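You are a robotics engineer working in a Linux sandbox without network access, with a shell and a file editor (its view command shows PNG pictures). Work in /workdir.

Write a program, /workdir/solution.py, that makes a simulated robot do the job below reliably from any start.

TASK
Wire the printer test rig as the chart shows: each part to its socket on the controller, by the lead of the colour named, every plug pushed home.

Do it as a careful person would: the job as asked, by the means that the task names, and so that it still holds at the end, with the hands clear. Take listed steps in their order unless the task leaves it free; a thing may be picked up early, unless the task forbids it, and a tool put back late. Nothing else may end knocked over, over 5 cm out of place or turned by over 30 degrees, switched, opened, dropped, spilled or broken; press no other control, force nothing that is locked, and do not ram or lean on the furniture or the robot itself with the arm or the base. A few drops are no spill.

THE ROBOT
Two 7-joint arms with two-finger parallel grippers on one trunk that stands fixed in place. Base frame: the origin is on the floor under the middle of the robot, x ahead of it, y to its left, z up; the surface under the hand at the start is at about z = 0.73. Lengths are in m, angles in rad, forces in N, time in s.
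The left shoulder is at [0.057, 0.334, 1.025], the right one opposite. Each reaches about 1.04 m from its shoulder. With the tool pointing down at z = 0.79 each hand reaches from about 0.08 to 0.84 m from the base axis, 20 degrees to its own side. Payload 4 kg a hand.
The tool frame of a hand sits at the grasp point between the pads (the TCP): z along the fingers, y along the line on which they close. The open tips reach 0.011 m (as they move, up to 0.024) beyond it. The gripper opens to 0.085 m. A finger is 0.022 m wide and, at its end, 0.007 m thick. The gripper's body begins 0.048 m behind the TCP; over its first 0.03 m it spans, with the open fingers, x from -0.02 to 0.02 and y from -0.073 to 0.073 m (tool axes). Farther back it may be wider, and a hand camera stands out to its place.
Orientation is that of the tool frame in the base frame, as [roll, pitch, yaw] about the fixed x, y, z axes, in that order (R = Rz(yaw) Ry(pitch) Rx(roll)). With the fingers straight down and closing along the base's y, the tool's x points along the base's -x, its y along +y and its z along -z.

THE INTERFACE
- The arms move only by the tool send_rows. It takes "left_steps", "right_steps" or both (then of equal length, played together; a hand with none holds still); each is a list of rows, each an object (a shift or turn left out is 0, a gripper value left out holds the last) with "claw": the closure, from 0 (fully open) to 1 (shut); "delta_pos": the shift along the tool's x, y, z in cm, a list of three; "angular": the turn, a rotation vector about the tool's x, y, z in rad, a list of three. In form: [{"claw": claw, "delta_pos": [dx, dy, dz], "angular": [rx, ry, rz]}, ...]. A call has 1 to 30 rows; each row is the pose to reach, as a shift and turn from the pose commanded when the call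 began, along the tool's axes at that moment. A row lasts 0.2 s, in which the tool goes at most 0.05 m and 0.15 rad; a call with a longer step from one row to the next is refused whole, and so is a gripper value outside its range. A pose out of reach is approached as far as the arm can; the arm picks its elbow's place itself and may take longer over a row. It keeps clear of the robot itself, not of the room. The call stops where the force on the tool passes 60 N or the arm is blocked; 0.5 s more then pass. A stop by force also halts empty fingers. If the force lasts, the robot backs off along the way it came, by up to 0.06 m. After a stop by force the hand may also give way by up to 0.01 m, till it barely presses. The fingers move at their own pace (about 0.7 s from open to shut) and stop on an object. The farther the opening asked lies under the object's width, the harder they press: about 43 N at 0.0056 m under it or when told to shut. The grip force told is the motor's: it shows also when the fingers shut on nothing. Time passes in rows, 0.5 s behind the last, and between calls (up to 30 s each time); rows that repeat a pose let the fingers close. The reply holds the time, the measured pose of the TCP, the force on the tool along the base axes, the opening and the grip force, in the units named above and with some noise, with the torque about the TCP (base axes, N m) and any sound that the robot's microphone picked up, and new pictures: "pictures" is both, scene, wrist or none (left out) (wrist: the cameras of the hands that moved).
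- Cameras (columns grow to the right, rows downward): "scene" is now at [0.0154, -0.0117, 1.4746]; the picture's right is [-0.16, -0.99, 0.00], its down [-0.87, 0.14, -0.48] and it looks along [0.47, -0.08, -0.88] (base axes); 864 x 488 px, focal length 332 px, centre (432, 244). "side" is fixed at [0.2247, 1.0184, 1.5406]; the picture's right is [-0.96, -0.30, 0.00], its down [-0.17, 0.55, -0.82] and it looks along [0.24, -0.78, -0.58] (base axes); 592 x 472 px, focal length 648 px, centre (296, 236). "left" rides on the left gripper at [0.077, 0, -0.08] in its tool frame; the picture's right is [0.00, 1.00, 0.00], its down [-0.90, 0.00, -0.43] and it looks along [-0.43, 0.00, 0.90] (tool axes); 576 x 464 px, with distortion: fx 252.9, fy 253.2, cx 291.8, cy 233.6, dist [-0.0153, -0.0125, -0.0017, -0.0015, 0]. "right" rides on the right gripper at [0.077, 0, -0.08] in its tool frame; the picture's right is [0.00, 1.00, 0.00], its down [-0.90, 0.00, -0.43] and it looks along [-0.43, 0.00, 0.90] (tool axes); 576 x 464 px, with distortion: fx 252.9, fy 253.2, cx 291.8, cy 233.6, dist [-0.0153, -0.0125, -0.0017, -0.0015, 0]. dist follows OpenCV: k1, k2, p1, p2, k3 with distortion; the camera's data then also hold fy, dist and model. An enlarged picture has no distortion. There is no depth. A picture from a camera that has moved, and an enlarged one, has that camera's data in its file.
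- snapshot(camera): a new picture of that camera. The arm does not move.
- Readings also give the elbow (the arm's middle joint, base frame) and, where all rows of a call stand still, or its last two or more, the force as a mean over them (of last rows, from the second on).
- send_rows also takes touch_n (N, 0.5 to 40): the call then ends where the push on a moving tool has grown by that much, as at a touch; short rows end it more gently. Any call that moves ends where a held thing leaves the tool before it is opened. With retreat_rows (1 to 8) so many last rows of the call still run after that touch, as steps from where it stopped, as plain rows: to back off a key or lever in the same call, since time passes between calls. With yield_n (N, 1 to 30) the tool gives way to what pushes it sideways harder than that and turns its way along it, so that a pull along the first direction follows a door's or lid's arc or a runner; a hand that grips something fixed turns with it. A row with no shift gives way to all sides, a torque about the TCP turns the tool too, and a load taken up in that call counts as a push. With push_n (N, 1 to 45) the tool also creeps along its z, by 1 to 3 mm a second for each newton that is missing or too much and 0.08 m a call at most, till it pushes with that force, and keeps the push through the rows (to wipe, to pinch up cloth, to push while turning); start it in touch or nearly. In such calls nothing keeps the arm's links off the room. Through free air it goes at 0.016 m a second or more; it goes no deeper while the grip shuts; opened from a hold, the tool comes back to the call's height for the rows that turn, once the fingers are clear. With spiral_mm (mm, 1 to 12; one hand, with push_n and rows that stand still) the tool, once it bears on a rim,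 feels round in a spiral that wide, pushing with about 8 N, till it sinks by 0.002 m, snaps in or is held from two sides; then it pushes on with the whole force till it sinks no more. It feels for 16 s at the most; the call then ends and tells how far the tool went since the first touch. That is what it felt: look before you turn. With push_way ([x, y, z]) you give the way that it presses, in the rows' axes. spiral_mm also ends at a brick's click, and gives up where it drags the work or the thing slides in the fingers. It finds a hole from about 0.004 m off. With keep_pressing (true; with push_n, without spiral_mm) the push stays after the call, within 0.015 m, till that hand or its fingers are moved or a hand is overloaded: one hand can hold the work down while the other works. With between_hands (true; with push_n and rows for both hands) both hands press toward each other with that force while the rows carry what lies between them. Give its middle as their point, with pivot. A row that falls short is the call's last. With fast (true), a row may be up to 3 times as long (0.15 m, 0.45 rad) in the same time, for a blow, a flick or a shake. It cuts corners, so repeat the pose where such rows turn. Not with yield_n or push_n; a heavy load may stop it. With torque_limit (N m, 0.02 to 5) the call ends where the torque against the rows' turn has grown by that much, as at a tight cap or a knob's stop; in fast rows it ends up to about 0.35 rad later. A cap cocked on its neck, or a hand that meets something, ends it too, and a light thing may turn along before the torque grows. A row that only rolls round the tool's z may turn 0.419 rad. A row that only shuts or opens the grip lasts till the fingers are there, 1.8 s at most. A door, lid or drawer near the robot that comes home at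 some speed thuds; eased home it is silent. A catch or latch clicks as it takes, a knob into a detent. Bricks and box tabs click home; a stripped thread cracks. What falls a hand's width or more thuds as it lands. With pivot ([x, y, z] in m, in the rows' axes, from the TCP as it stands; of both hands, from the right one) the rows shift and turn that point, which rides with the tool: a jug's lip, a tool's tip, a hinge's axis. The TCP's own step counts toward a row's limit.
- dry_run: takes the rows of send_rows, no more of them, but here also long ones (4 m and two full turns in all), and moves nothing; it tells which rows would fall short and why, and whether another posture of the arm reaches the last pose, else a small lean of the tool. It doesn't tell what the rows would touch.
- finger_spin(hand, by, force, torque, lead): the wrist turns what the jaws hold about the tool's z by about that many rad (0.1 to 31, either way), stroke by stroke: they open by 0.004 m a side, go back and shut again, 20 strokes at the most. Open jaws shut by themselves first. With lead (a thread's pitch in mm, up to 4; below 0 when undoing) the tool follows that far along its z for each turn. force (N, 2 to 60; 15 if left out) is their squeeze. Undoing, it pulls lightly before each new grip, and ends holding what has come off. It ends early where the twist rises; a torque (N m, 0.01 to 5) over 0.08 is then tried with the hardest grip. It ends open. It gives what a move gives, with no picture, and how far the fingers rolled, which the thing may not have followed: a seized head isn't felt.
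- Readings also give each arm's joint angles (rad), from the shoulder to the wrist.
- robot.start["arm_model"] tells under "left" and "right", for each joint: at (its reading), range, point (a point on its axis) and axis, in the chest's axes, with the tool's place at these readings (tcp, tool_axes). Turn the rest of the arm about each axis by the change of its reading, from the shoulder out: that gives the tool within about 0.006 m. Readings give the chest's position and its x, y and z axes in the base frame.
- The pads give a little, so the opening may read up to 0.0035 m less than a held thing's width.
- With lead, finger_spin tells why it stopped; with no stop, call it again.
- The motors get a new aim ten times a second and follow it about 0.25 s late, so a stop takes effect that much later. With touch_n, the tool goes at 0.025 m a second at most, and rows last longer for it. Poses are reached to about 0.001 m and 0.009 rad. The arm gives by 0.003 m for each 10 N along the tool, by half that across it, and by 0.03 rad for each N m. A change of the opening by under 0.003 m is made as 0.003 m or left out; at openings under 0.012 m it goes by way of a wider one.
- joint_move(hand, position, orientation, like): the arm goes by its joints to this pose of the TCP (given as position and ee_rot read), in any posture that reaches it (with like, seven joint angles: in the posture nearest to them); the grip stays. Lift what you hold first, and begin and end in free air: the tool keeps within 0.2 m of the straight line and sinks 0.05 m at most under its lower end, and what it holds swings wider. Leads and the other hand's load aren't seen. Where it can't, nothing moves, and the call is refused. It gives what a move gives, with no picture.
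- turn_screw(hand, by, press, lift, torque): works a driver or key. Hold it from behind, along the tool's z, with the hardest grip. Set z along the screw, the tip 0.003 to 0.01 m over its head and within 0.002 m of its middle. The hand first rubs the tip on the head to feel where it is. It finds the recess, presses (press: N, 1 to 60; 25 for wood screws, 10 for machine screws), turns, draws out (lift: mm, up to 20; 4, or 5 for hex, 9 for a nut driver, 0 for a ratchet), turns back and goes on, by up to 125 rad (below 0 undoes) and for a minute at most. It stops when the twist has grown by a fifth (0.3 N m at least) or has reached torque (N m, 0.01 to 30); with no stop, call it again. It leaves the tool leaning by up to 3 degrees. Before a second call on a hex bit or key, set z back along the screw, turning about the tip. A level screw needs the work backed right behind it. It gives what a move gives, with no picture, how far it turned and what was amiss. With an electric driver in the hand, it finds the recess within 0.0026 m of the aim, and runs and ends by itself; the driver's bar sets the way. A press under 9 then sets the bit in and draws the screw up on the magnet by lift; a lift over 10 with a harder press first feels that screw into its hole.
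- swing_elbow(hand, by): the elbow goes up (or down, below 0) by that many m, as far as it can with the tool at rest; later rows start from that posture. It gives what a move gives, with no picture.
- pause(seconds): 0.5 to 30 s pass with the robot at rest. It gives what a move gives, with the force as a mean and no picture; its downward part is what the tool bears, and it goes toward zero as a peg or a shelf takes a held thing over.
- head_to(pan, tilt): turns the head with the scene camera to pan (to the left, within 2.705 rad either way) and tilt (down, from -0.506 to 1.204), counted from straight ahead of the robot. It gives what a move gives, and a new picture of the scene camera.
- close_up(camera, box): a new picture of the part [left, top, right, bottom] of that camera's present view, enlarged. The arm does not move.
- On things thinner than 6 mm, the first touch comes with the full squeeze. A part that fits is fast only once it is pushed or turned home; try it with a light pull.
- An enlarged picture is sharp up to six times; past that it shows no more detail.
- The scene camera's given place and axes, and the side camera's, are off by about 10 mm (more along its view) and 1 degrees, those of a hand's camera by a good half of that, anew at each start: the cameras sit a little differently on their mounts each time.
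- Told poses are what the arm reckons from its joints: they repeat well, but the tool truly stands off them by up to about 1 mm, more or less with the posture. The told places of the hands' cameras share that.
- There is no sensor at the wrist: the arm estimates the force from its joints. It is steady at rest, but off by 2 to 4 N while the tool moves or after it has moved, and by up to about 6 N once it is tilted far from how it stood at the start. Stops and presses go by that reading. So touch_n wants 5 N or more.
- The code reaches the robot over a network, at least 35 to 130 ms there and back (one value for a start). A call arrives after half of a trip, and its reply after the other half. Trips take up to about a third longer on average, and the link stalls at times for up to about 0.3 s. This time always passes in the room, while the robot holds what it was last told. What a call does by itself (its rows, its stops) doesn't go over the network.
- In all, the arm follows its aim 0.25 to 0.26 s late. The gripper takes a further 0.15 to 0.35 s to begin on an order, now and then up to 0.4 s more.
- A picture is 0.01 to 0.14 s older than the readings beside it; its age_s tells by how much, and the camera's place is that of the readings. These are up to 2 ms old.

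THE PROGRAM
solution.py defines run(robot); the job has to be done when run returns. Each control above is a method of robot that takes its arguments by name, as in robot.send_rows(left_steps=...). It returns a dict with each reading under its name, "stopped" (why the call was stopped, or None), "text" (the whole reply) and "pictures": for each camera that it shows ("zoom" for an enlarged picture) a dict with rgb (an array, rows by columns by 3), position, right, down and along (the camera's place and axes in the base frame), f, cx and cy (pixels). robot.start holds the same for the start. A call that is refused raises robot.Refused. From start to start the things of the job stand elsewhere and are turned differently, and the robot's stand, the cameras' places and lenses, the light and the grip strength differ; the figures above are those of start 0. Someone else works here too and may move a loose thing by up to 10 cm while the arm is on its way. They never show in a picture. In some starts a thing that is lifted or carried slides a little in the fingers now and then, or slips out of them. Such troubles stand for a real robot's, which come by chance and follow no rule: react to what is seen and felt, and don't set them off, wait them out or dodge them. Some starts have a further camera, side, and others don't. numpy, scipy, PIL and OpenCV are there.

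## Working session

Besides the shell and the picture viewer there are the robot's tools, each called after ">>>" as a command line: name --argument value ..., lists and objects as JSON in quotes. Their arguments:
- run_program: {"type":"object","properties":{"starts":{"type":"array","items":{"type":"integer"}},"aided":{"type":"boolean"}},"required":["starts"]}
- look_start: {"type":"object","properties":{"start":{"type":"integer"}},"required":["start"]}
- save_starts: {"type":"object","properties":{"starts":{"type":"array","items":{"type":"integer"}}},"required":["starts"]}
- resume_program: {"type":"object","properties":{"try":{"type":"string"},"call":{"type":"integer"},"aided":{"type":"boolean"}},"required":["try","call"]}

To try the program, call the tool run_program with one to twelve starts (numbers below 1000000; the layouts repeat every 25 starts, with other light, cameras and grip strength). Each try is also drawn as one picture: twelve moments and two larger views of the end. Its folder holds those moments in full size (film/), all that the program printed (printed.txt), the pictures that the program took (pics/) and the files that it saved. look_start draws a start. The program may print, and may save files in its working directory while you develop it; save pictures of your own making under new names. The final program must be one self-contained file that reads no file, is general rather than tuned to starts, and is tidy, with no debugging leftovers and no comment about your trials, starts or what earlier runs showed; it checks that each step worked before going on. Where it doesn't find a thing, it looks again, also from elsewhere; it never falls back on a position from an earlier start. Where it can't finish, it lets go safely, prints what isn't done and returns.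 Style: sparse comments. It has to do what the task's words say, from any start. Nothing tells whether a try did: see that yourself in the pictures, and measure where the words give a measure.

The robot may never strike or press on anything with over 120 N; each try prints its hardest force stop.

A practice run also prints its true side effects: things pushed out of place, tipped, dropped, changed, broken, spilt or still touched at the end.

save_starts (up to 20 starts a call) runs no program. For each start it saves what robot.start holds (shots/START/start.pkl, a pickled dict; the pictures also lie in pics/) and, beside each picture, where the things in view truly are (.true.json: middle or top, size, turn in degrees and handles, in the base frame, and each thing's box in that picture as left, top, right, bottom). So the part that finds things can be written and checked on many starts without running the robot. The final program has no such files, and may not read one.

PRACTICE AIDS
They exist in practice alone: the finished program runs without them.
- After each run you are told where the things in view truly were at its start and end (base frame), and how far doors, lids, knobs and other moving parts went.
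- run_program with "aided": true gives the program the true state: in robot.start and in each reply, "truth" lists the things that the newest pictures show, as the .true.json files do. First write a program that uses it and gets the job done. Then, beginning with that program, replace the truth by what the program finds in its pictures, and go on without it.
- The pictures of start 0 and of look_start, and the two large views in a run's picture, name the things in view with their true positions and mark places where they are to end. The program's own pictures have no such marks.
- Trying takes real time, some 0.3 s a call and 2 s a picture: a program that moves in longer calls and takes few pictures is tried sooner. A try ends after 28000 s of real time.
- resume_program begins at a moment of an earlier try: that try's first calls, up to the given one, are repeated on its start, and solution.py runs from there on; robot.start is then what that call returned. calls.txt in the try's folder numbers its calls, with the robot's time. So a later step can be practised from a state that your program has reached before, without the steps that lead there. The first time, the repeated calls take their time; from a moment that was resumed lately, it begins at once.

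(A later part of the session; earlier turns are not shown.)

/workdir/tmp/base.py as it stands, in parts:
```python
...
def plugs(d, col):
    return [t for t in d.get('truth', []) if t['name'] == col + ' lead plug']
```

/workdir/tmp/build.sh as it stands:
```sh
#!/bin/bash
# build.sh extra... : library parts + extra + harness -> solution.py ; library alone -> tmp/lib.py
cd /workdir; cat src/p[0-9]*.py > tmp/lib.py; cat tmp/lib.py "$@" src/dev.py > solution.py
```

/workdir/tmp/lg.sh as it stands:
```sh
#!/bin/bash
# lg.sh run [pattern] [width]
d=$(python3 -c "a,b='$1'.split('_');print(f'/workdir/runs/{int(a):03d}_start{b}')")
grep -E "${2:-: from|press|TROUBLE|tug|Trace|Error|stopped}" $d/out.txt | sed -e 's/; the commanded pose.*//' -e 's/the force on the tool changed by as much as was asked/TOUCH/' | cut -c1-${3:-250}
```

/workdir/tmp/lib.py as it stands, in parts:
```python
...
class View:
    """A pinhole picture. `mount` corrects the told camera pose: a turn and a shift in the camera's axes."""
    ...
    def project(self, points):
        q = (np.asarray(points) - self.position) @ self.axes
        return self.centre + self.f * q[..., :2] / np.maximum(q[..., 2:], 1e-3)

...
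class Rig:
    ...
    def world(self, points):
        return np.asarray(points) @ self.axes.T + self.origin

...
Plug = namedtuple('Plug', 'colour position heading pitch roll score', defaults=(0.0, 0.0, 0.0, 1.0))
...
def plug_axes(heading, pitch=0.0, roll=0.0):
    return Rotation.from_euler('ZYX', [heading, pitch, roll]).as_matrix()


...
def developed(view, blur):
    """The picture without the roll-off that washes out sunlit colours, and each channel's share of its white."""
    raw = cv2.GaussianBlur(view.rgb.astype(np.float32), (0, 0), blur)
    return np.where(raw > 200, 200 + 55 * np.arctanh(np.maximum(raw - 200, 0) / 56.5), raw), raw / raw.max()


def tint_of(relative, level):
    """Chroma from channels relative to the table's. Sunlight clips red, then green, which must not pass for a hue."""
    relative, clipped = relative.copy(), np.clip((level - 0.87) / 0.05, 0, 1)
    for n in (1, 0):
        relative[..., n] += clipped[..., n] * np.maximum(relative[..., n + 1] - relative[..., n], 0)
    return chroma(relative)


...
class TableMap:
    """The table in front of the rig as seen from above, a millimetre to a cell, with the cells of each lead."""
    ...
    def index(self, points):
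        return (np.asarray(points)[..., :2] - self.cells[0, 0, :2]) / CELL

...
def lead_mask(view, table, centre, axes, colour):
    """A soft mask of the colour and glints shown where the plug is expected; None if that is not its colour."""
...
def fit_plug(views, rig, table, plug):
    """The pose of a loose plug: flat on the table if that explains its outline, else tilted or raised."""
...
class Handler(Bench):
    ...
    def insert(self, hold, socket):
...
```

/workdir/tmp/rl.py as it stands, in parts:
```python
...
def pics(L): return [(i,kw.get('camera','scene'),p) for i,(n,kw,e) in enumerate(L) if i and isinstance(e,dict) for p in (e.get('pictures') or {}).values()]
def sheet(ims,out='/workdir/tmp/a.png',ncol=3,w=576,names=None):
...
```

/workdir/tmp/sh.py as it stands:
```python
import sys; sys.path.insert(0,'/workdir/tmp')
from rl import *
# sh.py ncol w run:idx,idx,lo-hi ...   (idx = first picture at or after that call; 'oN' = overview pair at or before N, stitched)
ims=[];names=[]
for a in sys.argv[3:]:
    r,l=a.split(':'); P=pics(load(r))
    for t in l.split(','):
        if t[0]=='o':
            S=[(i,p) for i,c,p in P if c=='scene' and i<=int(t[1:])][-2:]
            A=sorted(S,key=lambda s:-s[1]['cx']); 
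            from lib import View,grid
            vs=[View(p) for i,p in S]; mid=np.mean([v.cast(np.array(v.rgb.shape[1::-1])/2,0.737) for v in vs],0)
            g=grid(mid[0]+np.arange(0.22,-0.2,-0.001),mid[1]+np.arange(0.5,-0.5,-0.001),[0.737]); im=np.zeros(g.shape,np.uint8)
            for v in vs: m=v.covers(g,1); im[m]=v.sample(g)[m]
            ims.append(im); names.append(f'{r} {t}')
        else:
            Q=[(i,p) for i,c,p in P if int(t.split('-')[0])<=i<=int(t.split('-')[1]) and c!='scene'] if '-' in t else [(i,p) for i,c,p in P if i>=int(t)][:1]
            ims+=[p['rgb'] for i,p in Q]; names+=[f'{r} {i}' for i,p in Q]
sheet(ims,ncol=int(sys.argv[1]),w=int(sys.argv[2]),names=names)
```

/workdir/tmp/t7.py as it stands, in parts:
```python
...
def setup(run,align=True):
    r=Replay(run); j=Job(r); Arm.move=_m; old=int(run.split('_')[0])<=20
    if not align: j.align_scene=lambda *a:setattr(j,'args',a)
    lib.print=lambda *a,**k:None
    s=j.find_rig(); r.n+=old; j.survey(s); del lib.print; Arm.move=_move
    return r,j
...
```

```bash
cd /workdir; bash tmp/lg.sh 24_378 ': from|TROUBLE|tug|ends|pick' 230 | tail -50; cd tmp; python3 sh.py 3 430 24_378:o495,495-500
```

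```text
blue: from [-0.086 -0.044] to fan cost 1.98 call 239 order bpyog
  pick blue [-0.0844 -0.0443  0.007 ] h -0.60 p 0.00 r 0.00 score 0.93 room [0.06 0.06] [0.06 0.06] right lean -0.3 twist 0.20
ends {'green': [(-0.087, 0.356, -0.1), (-0.043, 0.406, -0.4)], 'yellow': [(-0.121, -0.417, -0.4), (-0.096, -0.345, -0.4)], 'purple': [(-0.183, -0.209, -0.1), (-0.176, -0.133, -0.1)], 'orange': [(-0.188, 0.194, -0.0), (-0.164, 0.28
purple: from [-0.183 -0.209] to feed motor cost 2.32 call 274 order pyog
  pick purple [-0.1824 -0.209   0.007 ] h -0.10 p 0.00 r 0.00 score 0.94 room [0.06 0.06] [0.06 0.06] left lean -0.1 twist 0.00
ends {'green': [(-0.087, 0.356, -0.1), (-0.043, 0.406, -0.4)], 'yellow': [(-0.121, -0.417, -0.4), (-0.096, -0.345, -0.4)], 'purple': [(-0.153, -0.131, 1.0)], 'orange': [(-0.188, 0.194, -0.0), (-0.163, 0.283, 0.1)]}
purple: from [-0.153 -0.131] to controller FEED cost 1.07 call 308 order pyog
  pick purple [-0.152  -0.1313  0.007 ] h 1.07 p 0.00 r 0.00 score 0.95 room [0.06 0.06] [0.06 0.06] left lean 0.0 twist 0.00
ends {'green': [(-0.087, 0.356, -0.1), (-0.043, 0.406, -0.4)], 'yellow': [(-0.121, -0.417, -0.4), (-0.096, -0.345, -0.4)], 'orange': [(-0.188, 0.194, -0.0), (-0.163, 0.283, 0.1)]}
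yellow: from [-0.096 -0.345] to Z motor cost 2.39 call 347 order yog
  pick yellow [-0.0925 -0.3445  0.007 ] h -0.34 p 0.00 r 0.00 score 0.94 room [0.06 0.06] [0.06 0.06] left lean 0.0 twist 0.00
ends {'green': [(-0.087, 0.356, -0.1), (-0.043, 0.406, -0.4)], 'yellow': [(-0.118, -0.383, -1.2)], 'orange': [(-0.188, 0.194, -0.0), (-0.164, 0.283, 0.1)]}
yellow: from [-0.118 -0.383] to controller Z cost 1.26 call 385 order yog
  pick yellow [-0.1149 -0.3819  0.007 ] h -1.14 p 0.00 r 0.00 score 0.93 room [0.06 0.06] [0.06 0.06] left lean 0.0 twist 0.00
ends {'green': [(-0.087, 0.356, -0.1), (-0.043, 0.406, -0.4)], 'orange': [(-0.188, 0.194, -0.0), (-0.164, 0.283, 0.1)]}
orange: from [-0.188  0.194] to [-0.17   0.045] cost 7.44 call 422 order og
  pick orange [-0.1898  0.1941  0.007 ] h -0.01 p 0.00 r 0.00 score 0.91 room [0.06 0.06] [0.06 0.06] right lean -0.45 twist 0.00
ends {'green': [(-0.087, 0.356, -0.1), (-0.043, 0.406, -0.4)], 'orange': [(-0.179, 0.243, 0.8), (-0.168, 0.046, -0.3)]}
orange: from [-0.168  0.046] to [-0.15  0.  ] cost 6.18 call 444 order og
  pick orange [-0.1702  0.0467  0.007 ] h -0.25 p 0.00 r 0.00 score 0.92 room [0.06 0.06] [0.06 0.06] left lean -0.2 twist 0.00
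ends {'green': [(-0.087, 0.356, -0.1), (-0.043, 0.406, -0.4)], 'orange': [(-0.184, 0.2, 0.9), (-0.145, 0.001, -0.1)]}
orange: from [-0.184  0.2  ] to [-0.19  0.06] cost 4.36 call 464 order og
  pick orange [-0.1865  0.2008  0.007 ] h 0.95 p 0.00 r 0.00 score 0.90 room [0.06 0.06] [0.06 0.06] right lean -0.45 twist 0.00
ends {'green': [(-0.087, 0.356, -0.1), (-0.043, 0.406, -0.4)], 'orange': [(-0.189, 0.062, -0.0)]}
orange: from [-0.156  0.001] to controller HEAT cost 2.92 call 496 order og
TROUBLE the orange plug is not where it was seen call 498 
ends {'green': [(-0.087, 0.356, -0.1), (-0.043, 0.406, -0.4)], 'orange': [(-0.189, 0.063, -0.0)]}
  tug [-0.209 -0.002  0.007] -2.98 [-0.05  -0.005  0.   ] 0.0023 [-0.0007 -0.0003  0.0005]
ends {'green': [(-0.087, 0.356, -0.1), (-0.043, 0.406, -0.4)], 'orange': [(-0.189, 0.062, -0.0)]}
  tug [-0.25  -0.004  0.007] -2.98 [-0.05  -0.005  0.   ] 0.0023 [-0.      0.     -0.0003]
ends {'green': [(-0.043, 0.406, -0.4), (-0.087, 0.356, -0.1)], 'orange': [(-0.203, 0.061, -0.1)]}
  tug [-0.302  0.001  0.007] 2.94 [-0.05   0.006  0.   ] 0.0023 [ 0.0003 -0.0002  0.0001]
ends {'green': [(-0.087, 0.356, -0.1), (-0.043, 0.406, -0.4)], 'orange': [(-0.218, 0.062, -0.4), (-0.295, -0.008, -0.5)]}
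orange: from [-0.295 -0.008] to [-0.15 -0.03] cost 4.79 call 574 order og
  pick orange [-0.3005 -0.0074  0.007 ] h -0.51 p 0.00 r 0.00 score 0.91 room [0.06 0.06] [0.06 0.06] left lean -0.6 twist 0.00
ends {'green': [(-0.087, 0.356, -0.1), (-0.043, 0.406, -0.4)], 'orange': [(-0.202, 0.06, 0.5), (-0.148, -0.029, 0.3)]}
orange: from [-0.148 -0.029] to controller HEAT cost 3.38 call 594 order og
  pick orange [-0.1499 -0.0297  0.007 ] h 0.22 p 0.00 r 0.00 score 0.90 room [0.06 0.06] [0.06 0.06] left lean -0.1 twist 0.00
ends {'green': [(-0.087, 0.356, -0.1), (-0.043, 0.406, -0.4)], 'orange': [(-0.188, 0.061, 1.4)]}
orange: from [-0.188  0.061] to [-0.15  0.03] cost 7.44 call 636 order og
  pick orange [-0.1896  0.0607  0.007 ] h 1.45 p 0.00 r 0.00 score 0.91 room [0.06 0.06] [0.06 0.06] right lean -0.6 twist 0.00
ends {'green': [(-0.087, 0.356, -0.1), (-0.043, 0.406, -0.4)], 'orange': [(-0.146, 0.034, 0.7)]}
orange: from [-0.146  0.034] to heater cost 1.55 call 658 order og
  pick orange [-0.1456  0.0342  0.007 ] h 0.75 p 0.00 r 0.00 score 0.88 room [0.06 0.06] [0.06 0.06] left lean -0.2 twist 0.00
ends {'green': [(-0.087, 0.356, -0.1), (-0.043, 0.406, -0.4)]}
green: from [-0.087  0.356] to Y motor cost 2.87 call 698 order g
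  pick green [-0.0888  0.3589  0.007 ] h -0.06 p 0.00 r 0.00 score 0.95 room [0.06 0.06] [0.06 0.06] right lean 0.0 twist 0.00
ends {'green': [(-0.063, 0.367, 0.8)]}
green: from [-0.063  0.367] to controller Y cost 1.26 call 734 order g
  pick green [-0.0646  0.3688  0.007 ] h 0.80 p 0.00 r 0.00 score 0.95 room [0.06 0.06] [0.06  0.057] right lean 0.0 twist 0.00
```

```bash
cd /workdir; cat src/p4_plugs.py
```

```text
# ---------------------------------------------------------------- the leads

HUES = {'red': 2, 'orange': 25, 'yellow': 52, 'green': 132, 'blue': 218, 'purple': 262}
HALF_BODY = np.array([0.013, 0.009, 0.007])
CABLE = 0.31
CELL = 0.001

Plug = namedtuple('Plug', 'colour position heading pitch roll score', defaults=(0.0, 0.0, 0.0, 1.0))


def plug_shape():
    """The rounded body and the cable's boot, as convex point clouds; x points to the tip."""
    ball = box_corners(*[(0, 1)] * 3)[1:]
    ball /= np.linalg.norm(ball, axis=1)[:, None]
    body = (box_corners(*[(-1, 1)] * 3)[:, None] * (HALF_BODY - 0.002 + 0.002 * ball)).reshape(-1, 3)
    ring = np.array([[0, np.cos(a), np.sin(a)] for a in np.arange(12) * np.pi / 6])
    return body, np.vstack([0.0045 * ring - [0.013, 0, 0], 0.003 * ring - [0.021, 0, 0]])


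BODY, BOOT = plug_shape()
TIP = box_corners((0.013, 0.026), (-0.006, 0.006), (-0.004, 0.004))
GLINT_ZONE = box_corners((-0.03, 0.008), (-0.016, 0.016), (0, 0.007))
CABLE_STUB = box_corners((-0.033, -0.021), (-0.002, 0.002), (-0.003, 0.001))
FIXTURES = [box_corners((-0.023, 0.084), (-0.36, 0.36), (0, 0.012)), CONTROLLER,
            box_corners((0.012, 0.042), (-0.33, -0.3), (0.05, 0.09))] + [
    box_corners((0, 0.045), (s.y - 0.021, s.y + 0.021), (0.012, 0.062)) for s in SOCKETS if abs(s.y) > 0.126]


def plug_axes(heading, pitch=0.0, roll=0.0):
    return Rotation.from_euler('ZYX', [heading, pitch, roll]).as_matrix()


def on_side(plug):
    return abs(np.sin(plug.roll)) > 0.7


def clearance(plug):
    """How far the plug's body is off the table."""
    return plug.position[2] + np.min(BODY @ plug_axes(*plug[2:5])[2])


def apart(plug, other):
    return np.linalg.norm((plug.position - other.position)[:2])


def same(plug, other):
    return plug.colour == other.colour and apart(plug, other) < 0.025


def chroma(image):
    """Colourfulness as a complex number whose angle is the hue."""
    r, g, b = np.moveaxis(image, -1, 0)
    return (r - (g + b) / 2 + 0.866j * (g - b)) / (image.max(-1) + 0.15)


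def developed(view, blur):
    """The picture without the roll-off that washes out sunlit colours, and each channel's share of its white."""
    raw = cv2.GaussianBlur(view.rgb.astype(np.float32), (0, 0), blur)
    return np.where(raw > 200, 200 + 55 * np.arctanh(np.maximum(raw - 200, 0) / 56.5), raw), raw / raw.max()


def tint_of(relative, level):
    """Chroma from channels relative to the table's. Sunlight clips red, then green, which must not pass for a hue."""
    relative, clipped = relative.copy(), np.clip((level - 0.87) / 0.05, 0, 1)
    for n in (1, 0):
        relative[..., n] += clipped[..., n] * np.maximum(relative[..., n + 1] - relative[..., n], 0)
    return chroma(relative)


def glints(level):
    """A soft mask of what is nearly white, and brighter than the table is anywhere."""
    return np.clip((np.median(level, -1) - max(np.percentile(level[..., 1], 80) + 0.03, 0.81)) / 0.06, 0, 1)


def hue_gap(tint, colour):
    return np.abs(wrap(np.angle(tint) - np.radians(HUES[colour])))


def seat(socket):
    return np.array([-HALF_BODY[0], socket.y, socket.z])


def tip_length(socket):
    return 0.01 if socket.round else 0.013


def large_pieces(mask):
    pieces = cv2.connectedComponents(cv2.morphologyEx(mask.astype(np.uint8), cv2.MORPH_OPEN, np.ones((2, 2))))[1]
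    return np.where(np.bincount(pieces.ravel())[pieces] > 70, pieces, 0)


class TableMap:
    """The table in front of the rig as seen from above, a millimetre to a cell, with the cells of each lead."""

    def __init__(self, views, rig, xs, ys, seated=()):
        self.rig, self.eye = rig, rig.local(views[0].position)
        self.cells = grid(np.arange(*xs, CELL), np.arange(*ys, CELL), [HALF_BODY[2]])
        points = rig.world(self.cells)
        self.image, self.level = np.zeros((2, *self.cells.shape), np.float32)
        self.seen = np.zeros(self.cells.shape[:2], bool)
        for view in views:
            inside = view.covers(points, 1)
            blur = max(0.5, CELL * view.f / self.eye[2] / 3)
            for layer, source in zip((self.image, self.level), developed(view, blur)):
                layer[inside] = view.sample(points, source)[inside]
            self.seen |= inside
        fixtures = FIXTURES + [1.15 * BODY + seat(s) for s in seated]
        self.seen &= ~cv2.dilate(self.silhouette(fixtures), np.ones((7, 7))).astype(bool)
        self.usual = np.median(self.image[self.seen], 0) if self.seen.any() else np.full(3, 128.0)
        self.table = self.table_colour(self.usual)
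        self.masks = self.colour_masks()
        self.leads = {c: large_pieces(m > 0.5) > 0 for c, m in self.masks.items()}
        self.plugs = {c: self.find_plugs(c) for c in HUES}

    def table_colour(self, usual):
        plain = self.seen & (np.abs(chroma(self.image / usual)) < 0.17) & (self.image[..., 1] > 0.45 * usual[1])
        weight = cv2.erode(plain.astype(np.float32), np.ones((3, 3)))[..., None]
        total = cv2.blur(cv2.blur(np.dstack([self.image * weight, weight]), (31, 31)), (31, 31))
        return (total[..., :3] + 0.01 * usual) / (total[..., 3:] + 0.01)

    def colour_masks(self):
        """A soft mask for each colour. Where sunlight turns orange yellow, or yellow white, the cells around decide."""
        relative = self.image / self.table
        tint = np.where(self.seen, tint_of(relative, self.level), 0)
        nearest, strength = np.argmin([hue_gap(tint, c) for c in HUES], 0), np.clip((np.abs(tint) - 0.1) / 0.1, 0, 1)
        orange, yellow = (list(HUES).index(c) for c in ('orange', 'yellow'))
        warm, clipped = np.isin(nearest, (orange, yellow)), self.level[..., 0] > 0.92
        _, green, blue = relative.transpose(2, 0, 1)
        bleached = clipped & (self.level[..., 1] < 0.97) & (blue > 0.65 * green) & (green < 1.2)
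        votes = np.where((nearest == yellow) & ~bleached, 1, -1) * np.where(clipped, 0.2, 1) * warm * (strength == 1)
        votes = cv2.GaussianBlur(votes, (0, 0), 6)
        nearest = np.where(warm & clipped, np.where(votes > 0, yellow, orange), nearest)
        white = (glints(self.level) > 0.5) & (green > 1.12) & (votes > 0.002) & (warm | (strength < 0.5)) & self.seen
        return {c: np.where(white, n == yellow, strength * (nearest == n)).astype(np.float32)
                for n, c in enumerate(HUES)}

    def index(self, points):
        return (np.asarray(points)[..., :2] - self.cells[0, 0, :2]) / CELL

    def silhouette(self, parts, corner=(0, 0), shape=None):
        out = np.zeros(shape or self.seen.shape, np.uint8)
        for part in parts:
            rays = part - self.eye
            flat = self.eye + rays * (HALF_BODY[2] - self.eye[2]) / np.minimum(rays[:, 2:], -0.01)
            hull = cv2.convexHull(np.round((self.index(flat) - corner)[:, ::-1] * 8).astype(np.int32))
            cv2.fillConvexPoly(out, hull, 1, shift=3)
        return out

    def cover(self, plug, parts=(BODY, BOOT), **window):
        return self.silhouette([p @ turned(plug.heading).T + plug.position for p in parts], **window)

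    def match_plug(self, colour, mask, cell):
        """The best placing of a plug's silhouette on the mask near the given cell."""
        half, slack = 45, 8
        padded = np.pad((mask - 0.5) * self.seen, half + slack).astype(np.float32)
        patch = padded[cell[0]:cell[0] + 2 * (half + slack) + 1, cell[1]:cell[1] + 2 * (half + slack) + 1]
        window, best = {'corner': cell - half, 'shape': (2 * half + 1,) * 2}, None
        for heading in np.arange(-np.pi, np.pi, np.pi / 24):
            plug = Plug(colour, self.cells[tuple(cell)], heading)
            body, whole, tip = (self.cover(plug, p, **window) for p in ([BODY], [BODY, BOOT, CABLE_STUB], [TIP]))
            rim = cv2.dilate(body, np.ones((9, 9))) & ~cv2.dilate(whole, np.ones((2, 2)))
            template = (whole + 1.5 * (whole - body)) * (1 - tip) - rim
            scores = cv2.matchTemplate(patch, template.astype(np.float32), cv2.TM_CCORR) * 2 / np.abs(template).sum()
            if best is None or scores.max() > best.score:
                shift = (np.array(np.unravel_index(scores.argmax(), scores.shape)) - slack) * CELL
                best = plug._replace(position=plug.position + [*shift, 0], score=float(scores.max()))
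        return best

    def find_plugs(self, colour):
        """The loose plugs of a colour, in the rig frame, the clearest first."""
        mask, found = self.masks[colour].copy(), []
        for _ in range(5):
            bulk = cv2.GaussianBlur(mask, (0, 0), 5)
            if bulk.max() < 0.5:
                break
            cell = np.array(np.unravel_index(bulk.argmax(), bulk.shape))
            plug = self.match_plug(colour, mask, cell)
            mask *= 1 - cv2.dilate(self.cover(plug), np.ones((5, 5)))
            if plug.score > 0.4:
                found.append(plug)
        return sorted(found, key=lambda p: -p.score)

    def inside(self, colour, points):
        """How deep points lie inside the loop of a lead; below zero outside."""
        cells = np.argwhere(self.leads[colour]).astype(np.float32)
        loop = cv2.convexHull(cells if len(cells) else np.full((1, 2), -1e4, np.float32))
        depth = lambda at: cv2.pointPolygonTest(loop, at.tolist(), True)
        return np.apply_along_axis(depth, -1, self.index(points)) * CELL

    def bodies(self, plugs):
        return sum((self.cover(p, (BODY, BOOT, TIP)) for p in plugs), 0 * self.seen) > 0

    def lies_on(self, upper, lower):
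        """Whether the cable of one lead breaks the line of another."""
        pieces = large_pieces(self.leads[lower])
        near = sum(cv2.dilate((pieces == n).astype(np.uint8), np.ones((11, 11))) for n in np.unique(pieces)[1:])
        plugs = ndimage.binary_dilation(self.bodies(self.plugs[upper]), iterations=3)
        return np.sum((near > 1) & self.leads[upper] & ~plugs) >= 6

    def traps(self, upper, lower):
        """Whether one lead lies on another so that a plug of either is caught inside the other's loop."""
        caught = any(self.inside(a, p.position) > -0.01
                     for a, b in ((upper, lower), (lower, upper)) for p in self.plugs[b])
        return caught and self.lies_on(upper, lower)

    def foreign(self, colour):
        return np.any([m for c, m in self.leads.items() if c != colour], 0)

    def beneath(self, colours):
        """The cells over which these leads may pass, if they are off the table."""
        cables = sum((self.leads[c] for c in colours), 0.0 * self.seen)
        shown = (self.eye + (self.cells - self.eye) * (HALF_BODY[2] - self.eye[2]) / (z - self.eye[2])
                 for z in np.arange(0.007, 0.03, 0.005))
        return sum(self.read(cables, at) for at in shown) > 0.5

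    def read(self, image, points):
        at = self.index(points)
        return ndimage.map_coordinates(image, at.reshape(-1, 2).T, order=1).reshape(at.shape[:-1])

    def room(self, colour):
        """Each cell's distance from the other leads and from what is out of sight."""
        return ndimage.distance_transform_edt(self.seen & ~self.foreign(colour)) * CELL

    def count(self, colours, xs, ys):
        """How many cells of these leads lie in boxes, given as arrays of their lower and upper bounds."""
        total = cv2.integral(sum((self.leads[c] for c in colours), 0 * self.seen).astype(np.uint8))
        cell = lambda n, bounds: np.clip((np.array(bounds) - self.cells[0, 0, n]) / CELL, 0, self.seen.shape[n])
        (x0, x1), (y0, y1) = cell(0, xs).astype(int), cell(1, ys).astype(int)
        return total[x1, y1] - total[x0, y1] - total[x1, y0] + total[x0, y0]

    def trace(self, plug, step=0.008):
        """Points along the cable, from this plug on for as long as it can be followed."""
        own = cv2.GaussianBlur(self.leads[plug.colour].astype(np.float32), (0, 0), 1.5)
        likely = own + 0.3 * (self.foreign(plug.colour) | ~self.seen)
        heading, lost = plug.heading + np.pi, 0
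        rays = plug.position - 0.021 * direction(plug.heading) - self.eye
        points = [self.eye + rays * (HALF_BODY[2] - self.eye[2]) / rays[2]]
        while len(points) < CABLE / step and lost < 4:
            ahead = lambda bend: points[-1] + np.linspace(0.5, 2, 6)[:, None] * step * direction(heading + bend)
            heading += max(np.linspace(-0.7, 0.7, 15), key=lambda b: self.read(likely, ahead(b)).mean() - 0.2 * b ** 2)
            points.append(points[-1] + step * direction(heading))
            lost = 0 if self.read(own, points[-1]) > 0.3 else lost + 1
        return np.array(points[:len(points) - lost])

    def room_beside(self, plug):
        """How far it is from the plug's axis to the next plug, and to the next cable: (left, right) for each."""
        solid = self.bodies(p for p in itertools.chain(*self.plugs.values())
                            if apart(p, plug) > 0.012 and not same(p, plug))
        own = self.leads[plug.colour] & ~cv2.dilate(self.cover(plug), np.ones((11, 11))).astype(bool)
        along, across, _ = np.moveaxis((self.cells - plug.position) @ turned(plug.heading), -1, 0)
        beside = np.abs(along + 0.002) < 0.015
        room = lambda cells, side: np.min(side * across[cells & beside & (side * across > -0.002)], initial=0.06)
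        return [np.array([room(cells, 1), room(cells, -1)]) for cells in (solid, self.foreign(plug.colour) | own)]


def lead_mask(view, table, centre, axes, colour):
    """A soft mask of the colour and glints shown where the plug is expected; None if that is not its colour."""
    image, level = developed(view, 1.0)
    inside, around = (view.region(points @ axes.T + centre) for points in (0.8 * BODY, GLINT_ZONE))
    tint = tint_of(image / table, level)
    glint = glints(level) * around * (2 * np.sum(level[inside].max(-1) > 0.85) > inside.sum())
    own = (hue_gap(tint, colour) < 0.4) & (np.abs(tint) > 0.1)
    least = 0.3 * max(inside.sum(), 50)
    bleached = colour == 'yellow' and np.sum(glint[inside]) >= least and np.sum(own[around]) > 20
    if np.sum(own[inside]) < least and not bleached:
        return None
    own &= inside if np.sum(own[inside]) >= least else around
    tint *= np.exp(-1j * np.angle(tint[own].sum()))
    strength = tint.real - 2 * np.maximum(np.abs(tint.imag) - 0.02, 0) * np.clip((0.96 - level[..., 1]) / 0.06, 0, 1)
    return np.clip(np.maximum(strength / max(np.percentile(strength[own], 30), 0.1), glint), 0, 1).astype(np.float32)


def plug_masks(views, rig, table, plug):
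    """(view, mask) pairs for the views that show this plug."""
    centre, axes = rig.world(plug.position), plug_axes(rig.heading + plug.heading)
    masks = [lead_mask(view, table, centre, axes, plug.colour) for view in views]
    return [(view, mask) for view, mask in zip(views, masks) if mask is not None]


def refine(sights, rig, plug, spread):
    """Fits a plug's pose, as far as `spread` frees it; its score becomes the share of its outline that is found."""
    place = lambda x: [rig.world(p @ plug_axes(*x[3:]).T + x[:3]) for p in (BODY, BOOT)]
    x, share = fit_outline(sights, place, [*plug.position, *plug[2:5]], spread,
                           [0.008, 0.008, 0.006, 0.004, 0.004, 0.003, 0.002, 0.002, 0.002])
    return Plug(plug.colour, x[:3], *x[3:], share)


def fit_plug(views, rig, table, plug):
    """The pose of a loose plug: flat on the table if that explains its outline, else tilted or raised."""
    sights = plug_masks(views, rig, table, plug)
    if not sights:
        return plug._replace(score=0.0)
    at_height = lambda p, z: p._replace(position=seen_at(sights[0][0], rig, p.position, z))
    flats = [at_height(plug, z)._replace(pitch=0.0, roll=roll)
             for z, roll in ((HALF_BODY[2], 0), (HALF_BODY[1], np.pi / 2))]
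    flat = max((refine(sights, rig, p, [0.01, 0.01, 0, 0.4, 0, 0]) for p in flats), key=lambda p: p.score)
    if flat.score > 0.9:
        return flat
    starts = [at_height(flat, z)._replace(pitch=pitch, roll=roll) for (z, pitch), roll
              in itertools.product(((0.009, 0), (0.012, 0.3), (0.019, 0), (0.028, 0)), (0, 0.6, -0.6, np.pi / 2))]
    free = max((refine(sights, rig, p, [0.02, 0.02, 0.02, 0.4, 0.5, 0.6]) for p in starts), key=lambda p: p.score)
    if free.score < flat.score + 0.06 + 0.3 * max(0.9 - free.score, 0):
        return flat
    resting = free.position[2] - clearance(free)
    return at_height(free, resting) if clearance(free) < (0.0035 if len(sights) == 1 else 0) else free


def gap_at(view, rig, table, socket, colour):
    """How far the plug in a socket stands out; None if no plug of this colour is seen in it."""
    middle = seat(socket) - [0.003, 0, 0]
    mask = lead_mask(view, table, rig.world(middle), plug_axes(rig.heading), colour)
    if mask is None:
        return None
    fits = []
    for roll in (0, np.pi / 2) if socket.round else (0,):
        place = lambda x: [rig.world(p @ plug_axes(0, 0, roll).T + middle + [*x, 0]) for p in (BODY, BOOT)]
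        searches = [0.009, 0.007, 0.005, 0.004, 0.003, 0.002]
        fits.append(fit_outline([(view, mask)], place, [0, 0], [0.01, 0.003], searches))
    (back, aside), share = max(fits, key=lambda fit: fit[1])
    print(f'  gap {socket.name} {3 - back * 1000:.1f} {aside * 1000:.1f} {share:.2f}')  # DBG
    return 0.003 - back if share > 0.38 and abs(aside) < 0.003 and back > -0.009 else None
```

View /workdir/tmp/a.png

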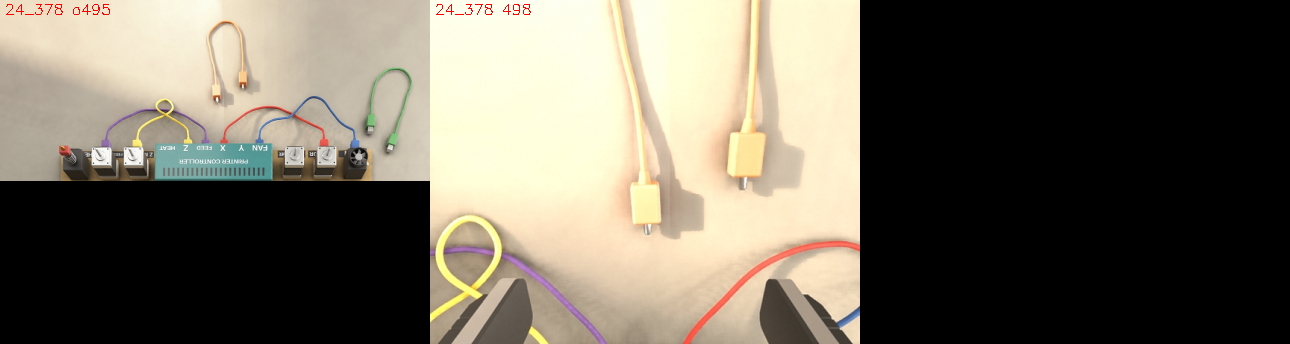

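```bash
cd /workdir; cat tmp/sh.py; cat tmp/t7.py; cat src/dev.py; cat src/p5_bench.py; ls runs/024_start378 runs/024_start378/pics | head -30
```

```text
import sys; sys.path.insert(0,'/workdir/tmp')
from rl import *
# sh.py ncol w run:idx,idx,lo-hi ...   (idx = first picture at or after that call; 'oN' = overview pair at or before N, stitched)
ims=[];names=[]
for a in sys.argv[3:]:
    r,l=a.split(':'); P=pics(load(r))
    for t in l.split(','):
        if t[0]=='o':
            S=[(i,p) for i,c,p in P if c=='scene' and i<=int(t[1:])][-2:]
            A=sorted(S,key=lambda s:-s[1]['cx']); 
            from lib import View,grid
            vs=[View(p) for i,p in S]; mid=np.mean([v.cast(np.array(v.rgb.shape[1::-1])/2,0.737) for v in vs],0)
            g=grid(mid[0]+np.arange(0.22,-0.2,-0.001),mid[1]+np.arange(0.5,-0.5,-0.001),[0.737]); im=np.zeros(g.shape,np.uint8)
            for v in vs: m=v.covers(g,1); im[m]=v.sample(g)[m]
            ims.append(im); names.append(f'{r} {t}')
        else:
            Q=[(i,p) for i,c,p in P if int(t.split('-')[0])<=i<=int(t.split('-')[1]) and c!='scene'] if '-' in t else [(i,p) for i,c,p in P if i>=int(t)][:1]
            ims+=[p['rgb'] for i,p in Q]; names+=[f'{r} {i}' for i,p in Q]
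sheet(ims,ncol=int(sys.argv[1]),w=int(sys.argv[2]),names=names)
import sys,time; sys.path.insert(0,'/workdir/tmp')
from rl import *; from lib import *
import lib
from lib_old import restored
_move=Arm.move
def _m(s,*a,**k):
    x=_move(s,*a,**k); return None if x=='out of reach' else x
def setup(run,align=True):
    r=Replay(run); j=Job(r); Arm.move=_m; old=int(run.split('_')[0])<=20
    if not align: j.align_scene=lambda *a:setattr(j,'args',a)
    lib.print=lambda *a,**k:None
    s=j.find_rig(); r.n+=old; j.survey(s); del lib.print; Arm.move=_move
    return r,j
if __name__=='__main__':
  for run in sys.argv[1:]:
    r,j=setup(run); m=j.overview(); L=r.L
    ims=[]
    for i,c,p in pics(L):
        if c in('left','right') and L[i-2][0]=='send_rows' and 'claw' in L[i-2][1][c+'_steps'][0] and 'angular' in L[i-1][1].get(c+'_steps',[{}])[0] and i>45:
            arm=j.arms[c=='right']; v=View(p,arm.mount); y=j.rig.local(L[i-1][2][c+'_position'])[1]
            s=min(SOCKETS,key=lambda s:abs(s.y-y)); col=[k for k in WIRING if s in WIRING[k]][0]
            lib.white_of=lambda v: np.median(balanced_cast,0)
            hov=[q for k,cc,q in pics(L) if cc==c and k<i][-4]
            balanced_cast=restored(hov['rgb']).reshape(-1,3)
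            g=gap_at(v,j.rig,s,col); print(run,s.name,g and np.round(np.array(g)*[1000,1000,1],2)); ims.append(v.rgb)
    if len(ims)>5: sheet(ims,ncol=6,w=300)

# ---- development harness
import pickle as _pk, traceback as _tb
class _Proxy:
    def __init__(s, r):
        s._r = r; s.start = r.start; s.Refused = r.Refused; s.n = 0
        s._f = open('log.pkl', 'wb'); s._put('start', {}, r.start)
    def _put(s, name, kw, d):
        e = dict(d) if isinstance(d, dict) else d
        if isinstance(e, dict) and e.get('pictures'):
            e['pictures'] = {k: {a: b for a, b in v.items() if a != 'rgb'} for k, v in e['pictures'].items()}
        _pk.dump((name, kw, e), s._f); s._f.flush()
    def __getattr__(s, name):
        def call(**kw):
            s.n += 1
            try:
                d = getattr(s._r, name)(**kw)
            except s.Refused as x:
                s._put(name, kw, 'REFUSED ' + str(x)); print('#', s.n, name, 'REFUSED', x); raise
            s._put(name, kw, d)
            if name not in ('close_up', 'dry_run'):
                t = [l for l in d['text'].split('\n') if not l.startswith(('left_', 'right_', 'chest', 'head', 'time_s', 'left joints', 'right joints'))]
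                if t: print('   #', s.n, name, ' | '.join(t)[:300])
            return d
        return call
_run = run
def run(robot):
    global PROXY
    PROXY = _Proxy(robot)
    import sys
    out = sys.stdout; sys.stdout = open('out.txt', 'w', buffering=1)
    try:
        _run(PROXY)
    except Exception:
        print(_tb.format_exc())
    finally:
        sys.stdout.close(); sys.stdout = out
    print(open('out.txt').read().strip().split('\n')[-1][:200])

# ---------------------------------------------------------------- looking round

GAZES = ((0, 0.9), (0, 0.7), (0, 1.1), (0.4, 0.9), (-0.4, 0.9))


class Bench:
    """Knows where the rig is, and takes the arms to and from the table in front of it."""

    def __init__(self, robot):
        self.robot = robot
        self.arms = [Arm(robot, side) for side in ('left', 'right')]
        self.rig = self.scene = None
        self.scene_mount = None
        self.gazes = itertools.cycle(GAZES)
        self.seated = set()

    def waypoint(self, arm, pose):
        x, y, _ = self.rig.local(0.8 * pose.position + 0.2 * arm.home.position)
        return pose._replace(position=self.rig.world([min(x, -0.05), y, 0.19]))

    def route(self, arm, pose):
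        at_home = np.linalg.norm(arm.position - arm.home.position) < 0.03
        return [self.waypoint(arm, pose), pose] if at_home else [pose]

    def park(self, arm):
        if np.linalg.norm(arm.position - arm.home.position) < 0.03:
            return
        if arm.opening < 0.022:
            arm.grip(0.028)
        if self.rig is None:
            return arm.take_home_posture()
        level = arm.pose._replace(roll=0.0)
        lifted = level._replace(position=np.r_[arm.position[:2], max(arm.position[2], TABLE + 0.1)])
        arm.move(lifted, self.waypoint(arm, level), arm.home)
        if np.linalg.norm(arm.position - arm.home.position) > 0.02 or np.abs(arm.joints - PARK_JOINTS).max() > 0.5:
            arm.take_home_posture()

    def attitudes(self, point, headings, leans):
        """Ways to have a hand at a point of the rig frame, as (arm, pose), the nearer arm first."""
        place = self.rig.world(point)
        nearest = sorted(self.arms, key=lambda arm: np.linalg.norm(arm.shoulder - place))
        return [(arm, arm.unwound(Pose(place, self.rig.heading + heading, lean)))
                for lean, arm, heading in itertools.product(leans, nearest, headings)]

    def approach(self, arm, first, *rest):
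        """Brings the hand to the first pose, provided that it can go on through the rest."""
        if not arm.reaches([*self.route(arm, first), *rest]):
            return False
        for other in self.arms:
            if other is not arm:
                self.park(other)
        level = np.r_[arm.position[:2], max(arm.position[2], TABLE + 0.12)]
        arm.go(arm.pose._replace(position=level), *self.route(arm, first), opening=0.05)
        return True

    def hover(self, point, leans, height):
        for arm, pose in self.attitudes(point, [0.0], leans):
            if self.approach(arm, withdrawn(pose, height)):
                return arm
        raise Trouble('no arm reaches a place on the table')

    def find_rig(self):
        for arm in self.arms:
            arm.take_home_posture()
        for pan, tilt in itertools.islice(self.gazes, len(GAZES)):
            self.scene = View(self.robot.head_to(pan=pan, tilt=tilt)['pictures']['scene'])
            ahead = self.scene.cast(self.scene.centre, TABLE)
            area = ahead + box_corners((-0.3, 0.35), (-0.6, 0.6), [0])
            spotted = spot_rig(View(enlarged(self.robot, 'scene', self.scene, area)))
            if spotted is not None:
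                self.rig = Rig(*self.scene.cast(self.scene.project(spotted.origin), TABLE)[:2], spotted.heading)
                return spotted
        raise Trouble('the rig was not found')

    def view_sockets(self, arm, point, swings, leans, whole=False):
        """A hand camera's picture of the sockets from the first of these hand attitudes that is in reach."""
        for swing, lean in itertools.product(swings, leans):
            pose = arm.unwound(Pose(self.rig.world(point), self.rig.heading + arm.sign * swing, lean))
            if arm.reaches(self.route(arm, pose)):
                arm.go(*self.route(arm, pose), opening=0.085)
                middle = self.rig.local(pose.position + 0.04 * direction(pose.heading))[1]
                half = 0.4 if whole else 0.11
                return [(arm, arm.look(self.rig.world(box_corners([0], (middle - half, middle + half), (0.01, 0.05)))))]
        return []

    def survey(self, spotted):
        """Measures the rig's place, and how the hand cameras sit, from pictures of the sockets."""
        views, wide = [], []
        for arm in self.arms:
            arm.mount = np.zeros(6)
            side = np.sign(self.rig.local(arm.home.position)[1])
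            first = self.view_sockets(arm, [-0.06, 0.1 * side, 0.14], [0, 0.3], [0.15, 0.3, 0, 0.45, -0.15], whole=True)
            for _, view in first:
                shown = snap_to_sockets(view, self.rig)
                if not views:
                    self.rig = Rig(*shown.origin[:2], shown.heading)
                arm.mount = fit_mount(view, self.rig.world(HOLES), view.project(shown.world(HOLES)))
                wide.append(view)
            views += first
            leans = [0, 0.15, 0.3, -0.15, 0.45]
            views += self.view_sockets(arm, [-0.05, 0.1 * side, 0.11], [0.7], leans)
            views += self.view_sockets(arm, [-0.05, 0.1 * side, 0.11], [-0.7, -0.35, -0.15], leans)
            views += self.view_sockets(arm, [-0.05, 0.18 * side, 0.085], [0, 0.3], [0.35, 0.2, 0, -0.15])
            views += self.view_sockets(arm, [-0.045, 0.27 * side, 0.09], [0, 0.3], leans)
            self.park(arm)
        for reach in (0.012, 0.012, 0.008, 0.008):
            self.rig, agreeing = adjust(self.rig, self.arms, views, reach)
            print('survey', agreeing, self.rig.origin.round(4), round(self.rig.heading, 4))  # DBG
        if min(agreeing) < 8:
            raise Trouble('the sockets were not found')
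        self.align_scene(spotted, wide)

    def align_scene(self, spotted, wide):
        """Corrects the scene camera's pose by where it spotted the rig, then by plugs that the hands saw too."""
        points = list(self.rig.world(CONTROLLER[1::2]))
        pixels = list(self.scene.project(spotted.world(CONTROLLER[1::2])))
        self.scene_mount = fit_mount(self.scene, points, pixels)
        shown = self.overview().plugs
        for view in wide:
            for plug in itertools.chain(*TableMap([view], self.rig, (-0.3, 0), (-0.45, 0.45)).plugs.values()):
                other = min(shown[plug.colour], key=lambda p: apart(p, plug), default=None)
                if other and apart(plug, other) < 0.04 and min(plug.score, other.score) > 0.65:
                    points.append(self.rig.world(plug.position))
                    pixels.append(self.scene.project(self.rig.world(other.position)))
        self.scene_mount = fit_mount(self.scene, points, pixels)
        print('scene', len(points), self.scene_mount.round(3), np.abs(self.scene.project(points) - pixels).max().round(1))  # DBG

    def overview(self):
        for arm in self.arms:
            self.park(arm)
        halves = [self.rig.world(box_corners((-0.36, 0), ys, [0])) for ys in ((-0.56, 0.01), (-0.01, 0.56))]
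        tiles = [View(enlarged(self.robot, 'scene', self.scene, half), self.scene_mount) for half in halves]
        return TableMap(tiles, self.rig, (-0.38, 0), (-0.58, 0.58), self.seated)

    def map_around(self, arm, point, half):
        """The table round a point of the rig frame, by the hand camera."""
        view = arm.look(self.rig.world(point + box_corners((-half, half), (-half, half), [0])))
        x, y, _ = point
        return view, TableMap([view], self.rig, (x - half, min(x + half, 0)), (y - half, y + half), self.seated)

runs/024_start378:
calls.txt
film
film.png
log.pkl
out.txt
pics
printed.txt
solution.py

runs/024_start378/pics:
000_left.json
000_left.png
000_right.json
000_right.png
000_scene.json
000_scene.png
000_side.json
000_side.png
006_scene.json
006_scene.png
007_zoom.json
007_zoom.png
010_zoom.json
010_zoom.png
014_zoom.json
014_zoom.png
017_zoom.json
017_zoom.png
021_zoom.json
```

```bash
cd /workdir/tmp; bash build.sh; cat rl.py; cat > q1.py <<'E'
import sys; sys.path.insert(0,'/workdir/tmp')
from t7 import *
r,j=setup('24_378'); P=pics(r.L)
out=[]
for idx in (498,):
    i,c,p=[q for q in P if q[0]>=idx][0]
    arm=j.arms[c=='right']; v=View(p,arm.mount)
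    plug=Plug('orange',np.array([-0.156,0.001,0.007]),0.0)
    x,y,_=plug.position; half=0.11
    near=TableMap([v],j.rig,(x-half,min(x+half,0)),(y-half,y+half))
    table=near.table[tuple(near.index(plug.position).astype(int))]
    print('table',table,'usual',near.usual,{c:[(q.position.round(3),round(q.score,2)) for q in ps] for c,ps in near.plugs.items()})
    image,level=developed(v,1.0)
    px=v.project(j.rig.world(plug.position+[0,0,0.007])).astype(int); print(px, v.rgb[px[1],px[0]], image[px[1],px[0]], level[px[1],px[0]], v.rgb[px[1],px[0]-70], level[px[1],px[0]-70])
    t=tint_of(image/table,level); print(t[px[1],px[0]],np.degrees(np.angle(t[px[1],px[0]])),abs(t[px[1],px[0]]))
    print(fit_plug([v],j.rig,table,plug))
    m=lead_mask(v,table,j.rig.world(plug.position),plug_axes(j.rig.heading),'orange')
    out+=[v.rgb,np.clip(near.image,0,255).astype(np.uint8),(np.dstack([near.masks['orange'],near.masks['yellow'],near.masks['red']])*255).astype(np.uint8)]
    if m is not None: out.append((np.dstack([m]*3)*255).astype(np.uint8))
sheet(out,ncol=4,w=400)
E
python3 q1.py
```

```text
import pickle,glob,cv2,numpy as np,os
def rundir(n):
    a,b=str(n).split('_'); return f'/workdir/runs/{int(a):03d}_start{b}'
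class Lazy(dict):
    def get(s,k,d=None): return s[k] if k=='rgb' or k in s else d
    def __missing__(s,k):
        if k=='rgb': return np.ascontiguousarray(cv2.imread(s['file'])[...,::-1])
        raise KeyError(k)
def load(n):
    d=rundir(n); out=[]; f=open(d+'/log.pkl','rb')
    while True:
        try: out.append(pickle.load(f))
        except EOFError: break
    files=sorted(glob.glob(d+'/pics/*.png'),key=lambda x:(int(os.path.basename(x).split('_')[0]),x))
    by={}
    for x in files: by.setdefault(os.path.basename(x).split('_',1)[1][:-4],[]).append(x)
    for i,(name,kw,e) in enumerate(out):
        if isinstance(e,dict) and e.get('pictures'):
            for k in e['pictures']:
                e['pictures'][k]=Lazy(e['pictures'][k],file=by[k].pop(0) if by.get(k) else None)
    return out
def pics(L): return [(i,kw.get('camera','scene'),p) for i,(n,kw,e) in enumerate(L) if i and isinstance(e,dict) for p in (e.get('pictures') or {}).values()]
def sheet(ims,out='/workdir/tmp/a.png',ncol=3,w=576,names=None):
    o=[]
    for k,im in enumerate(ims):
        if im.ndim==2: im=np.dstack([im]*3)
        if im.dtype!=np.uint8: im=np.clip(im*255,0,255).astype(np.uint8)
        h=int(im.shape[0]*w/im.shape[1]); im=cv2.resize(np.ascontiguousarray(im[...,::-1]),(w,h),interpolation=cv2.INTER_AREA if w<im.shape[1] else cv2.INTER_LINEAR)
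        if names: cv2.putText(im,str(names[k]),(4,14),0,0.5,(0,0,255),1)
        o.append(im)
    H=max(i.shape[0] for i in o)
    o=[np.pad(i,((0,H-i.shape[0]),(0,0),(0,0))) for i in o]
    while len(o)%ncol: o.append(np.zeros_like(o[0]))
    cv2.imwrite(out,np.vstack([np.hstack(o[i:i+ncol]) for i in range(0,len(o),ncol)]))
class Done(BaseException): pass
class Replay:
    class Refused(Exception): pass
    def __init__(s,n): s.L=load(n); s.start=s.L[0][2]; s.n=0
    def __getattr__(s,name):
        def call(**kw):
            s.n+=1
            if s.n>=len(s.L) or s.L[s.n][0]!=name: raise Done(f'{s.n} {name}')
            e=s.L[s.n][2]
            if isinstance(e,str): raise s.Refused(e)
            return e
        return call
if __name__=='__main__':
    import sys
    L=load(sys.argv[1]); P={i:p for i,c,p in pics(L)}
    if len(sys.argv)==2: print([(i,c) for i,c,p in pics(L)])
    else:
        idx=[]
        for a in sys.argv[4:]:
            if '-' in a: lo,hi=map(int,a.split('-')); idx+=[i for i in P if lo<=i<=hi]
            else: idx.append(int(a))
        sheet([P[i]['rgb'] for i in idx],ncol=int(sys.argv[2]),w=int(sys.argv[3]),names=idx)
table [264.4536  213.75891 167.8745 ] usual [301.23285 228.29425 188.966  ] {'red': [], 'orange': [], 'yellow': [], 'green': [], 'blue': [], 'purple': []}
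[288 284] [255 244 175] [312.38354 256.37085 174.22469] [0.99856275 0.95533466 0.68323404] [255 240 203] [0.9997868 0.9411761 0.7934607]
(0.059850786+0.10366157j) 59.999275 0.11969894
Plug(colour='orange', position=array([-0.156,  0.001,  0.007]), heading=0.0, pitch=0.0, roll=0.0, score=0.0)
```

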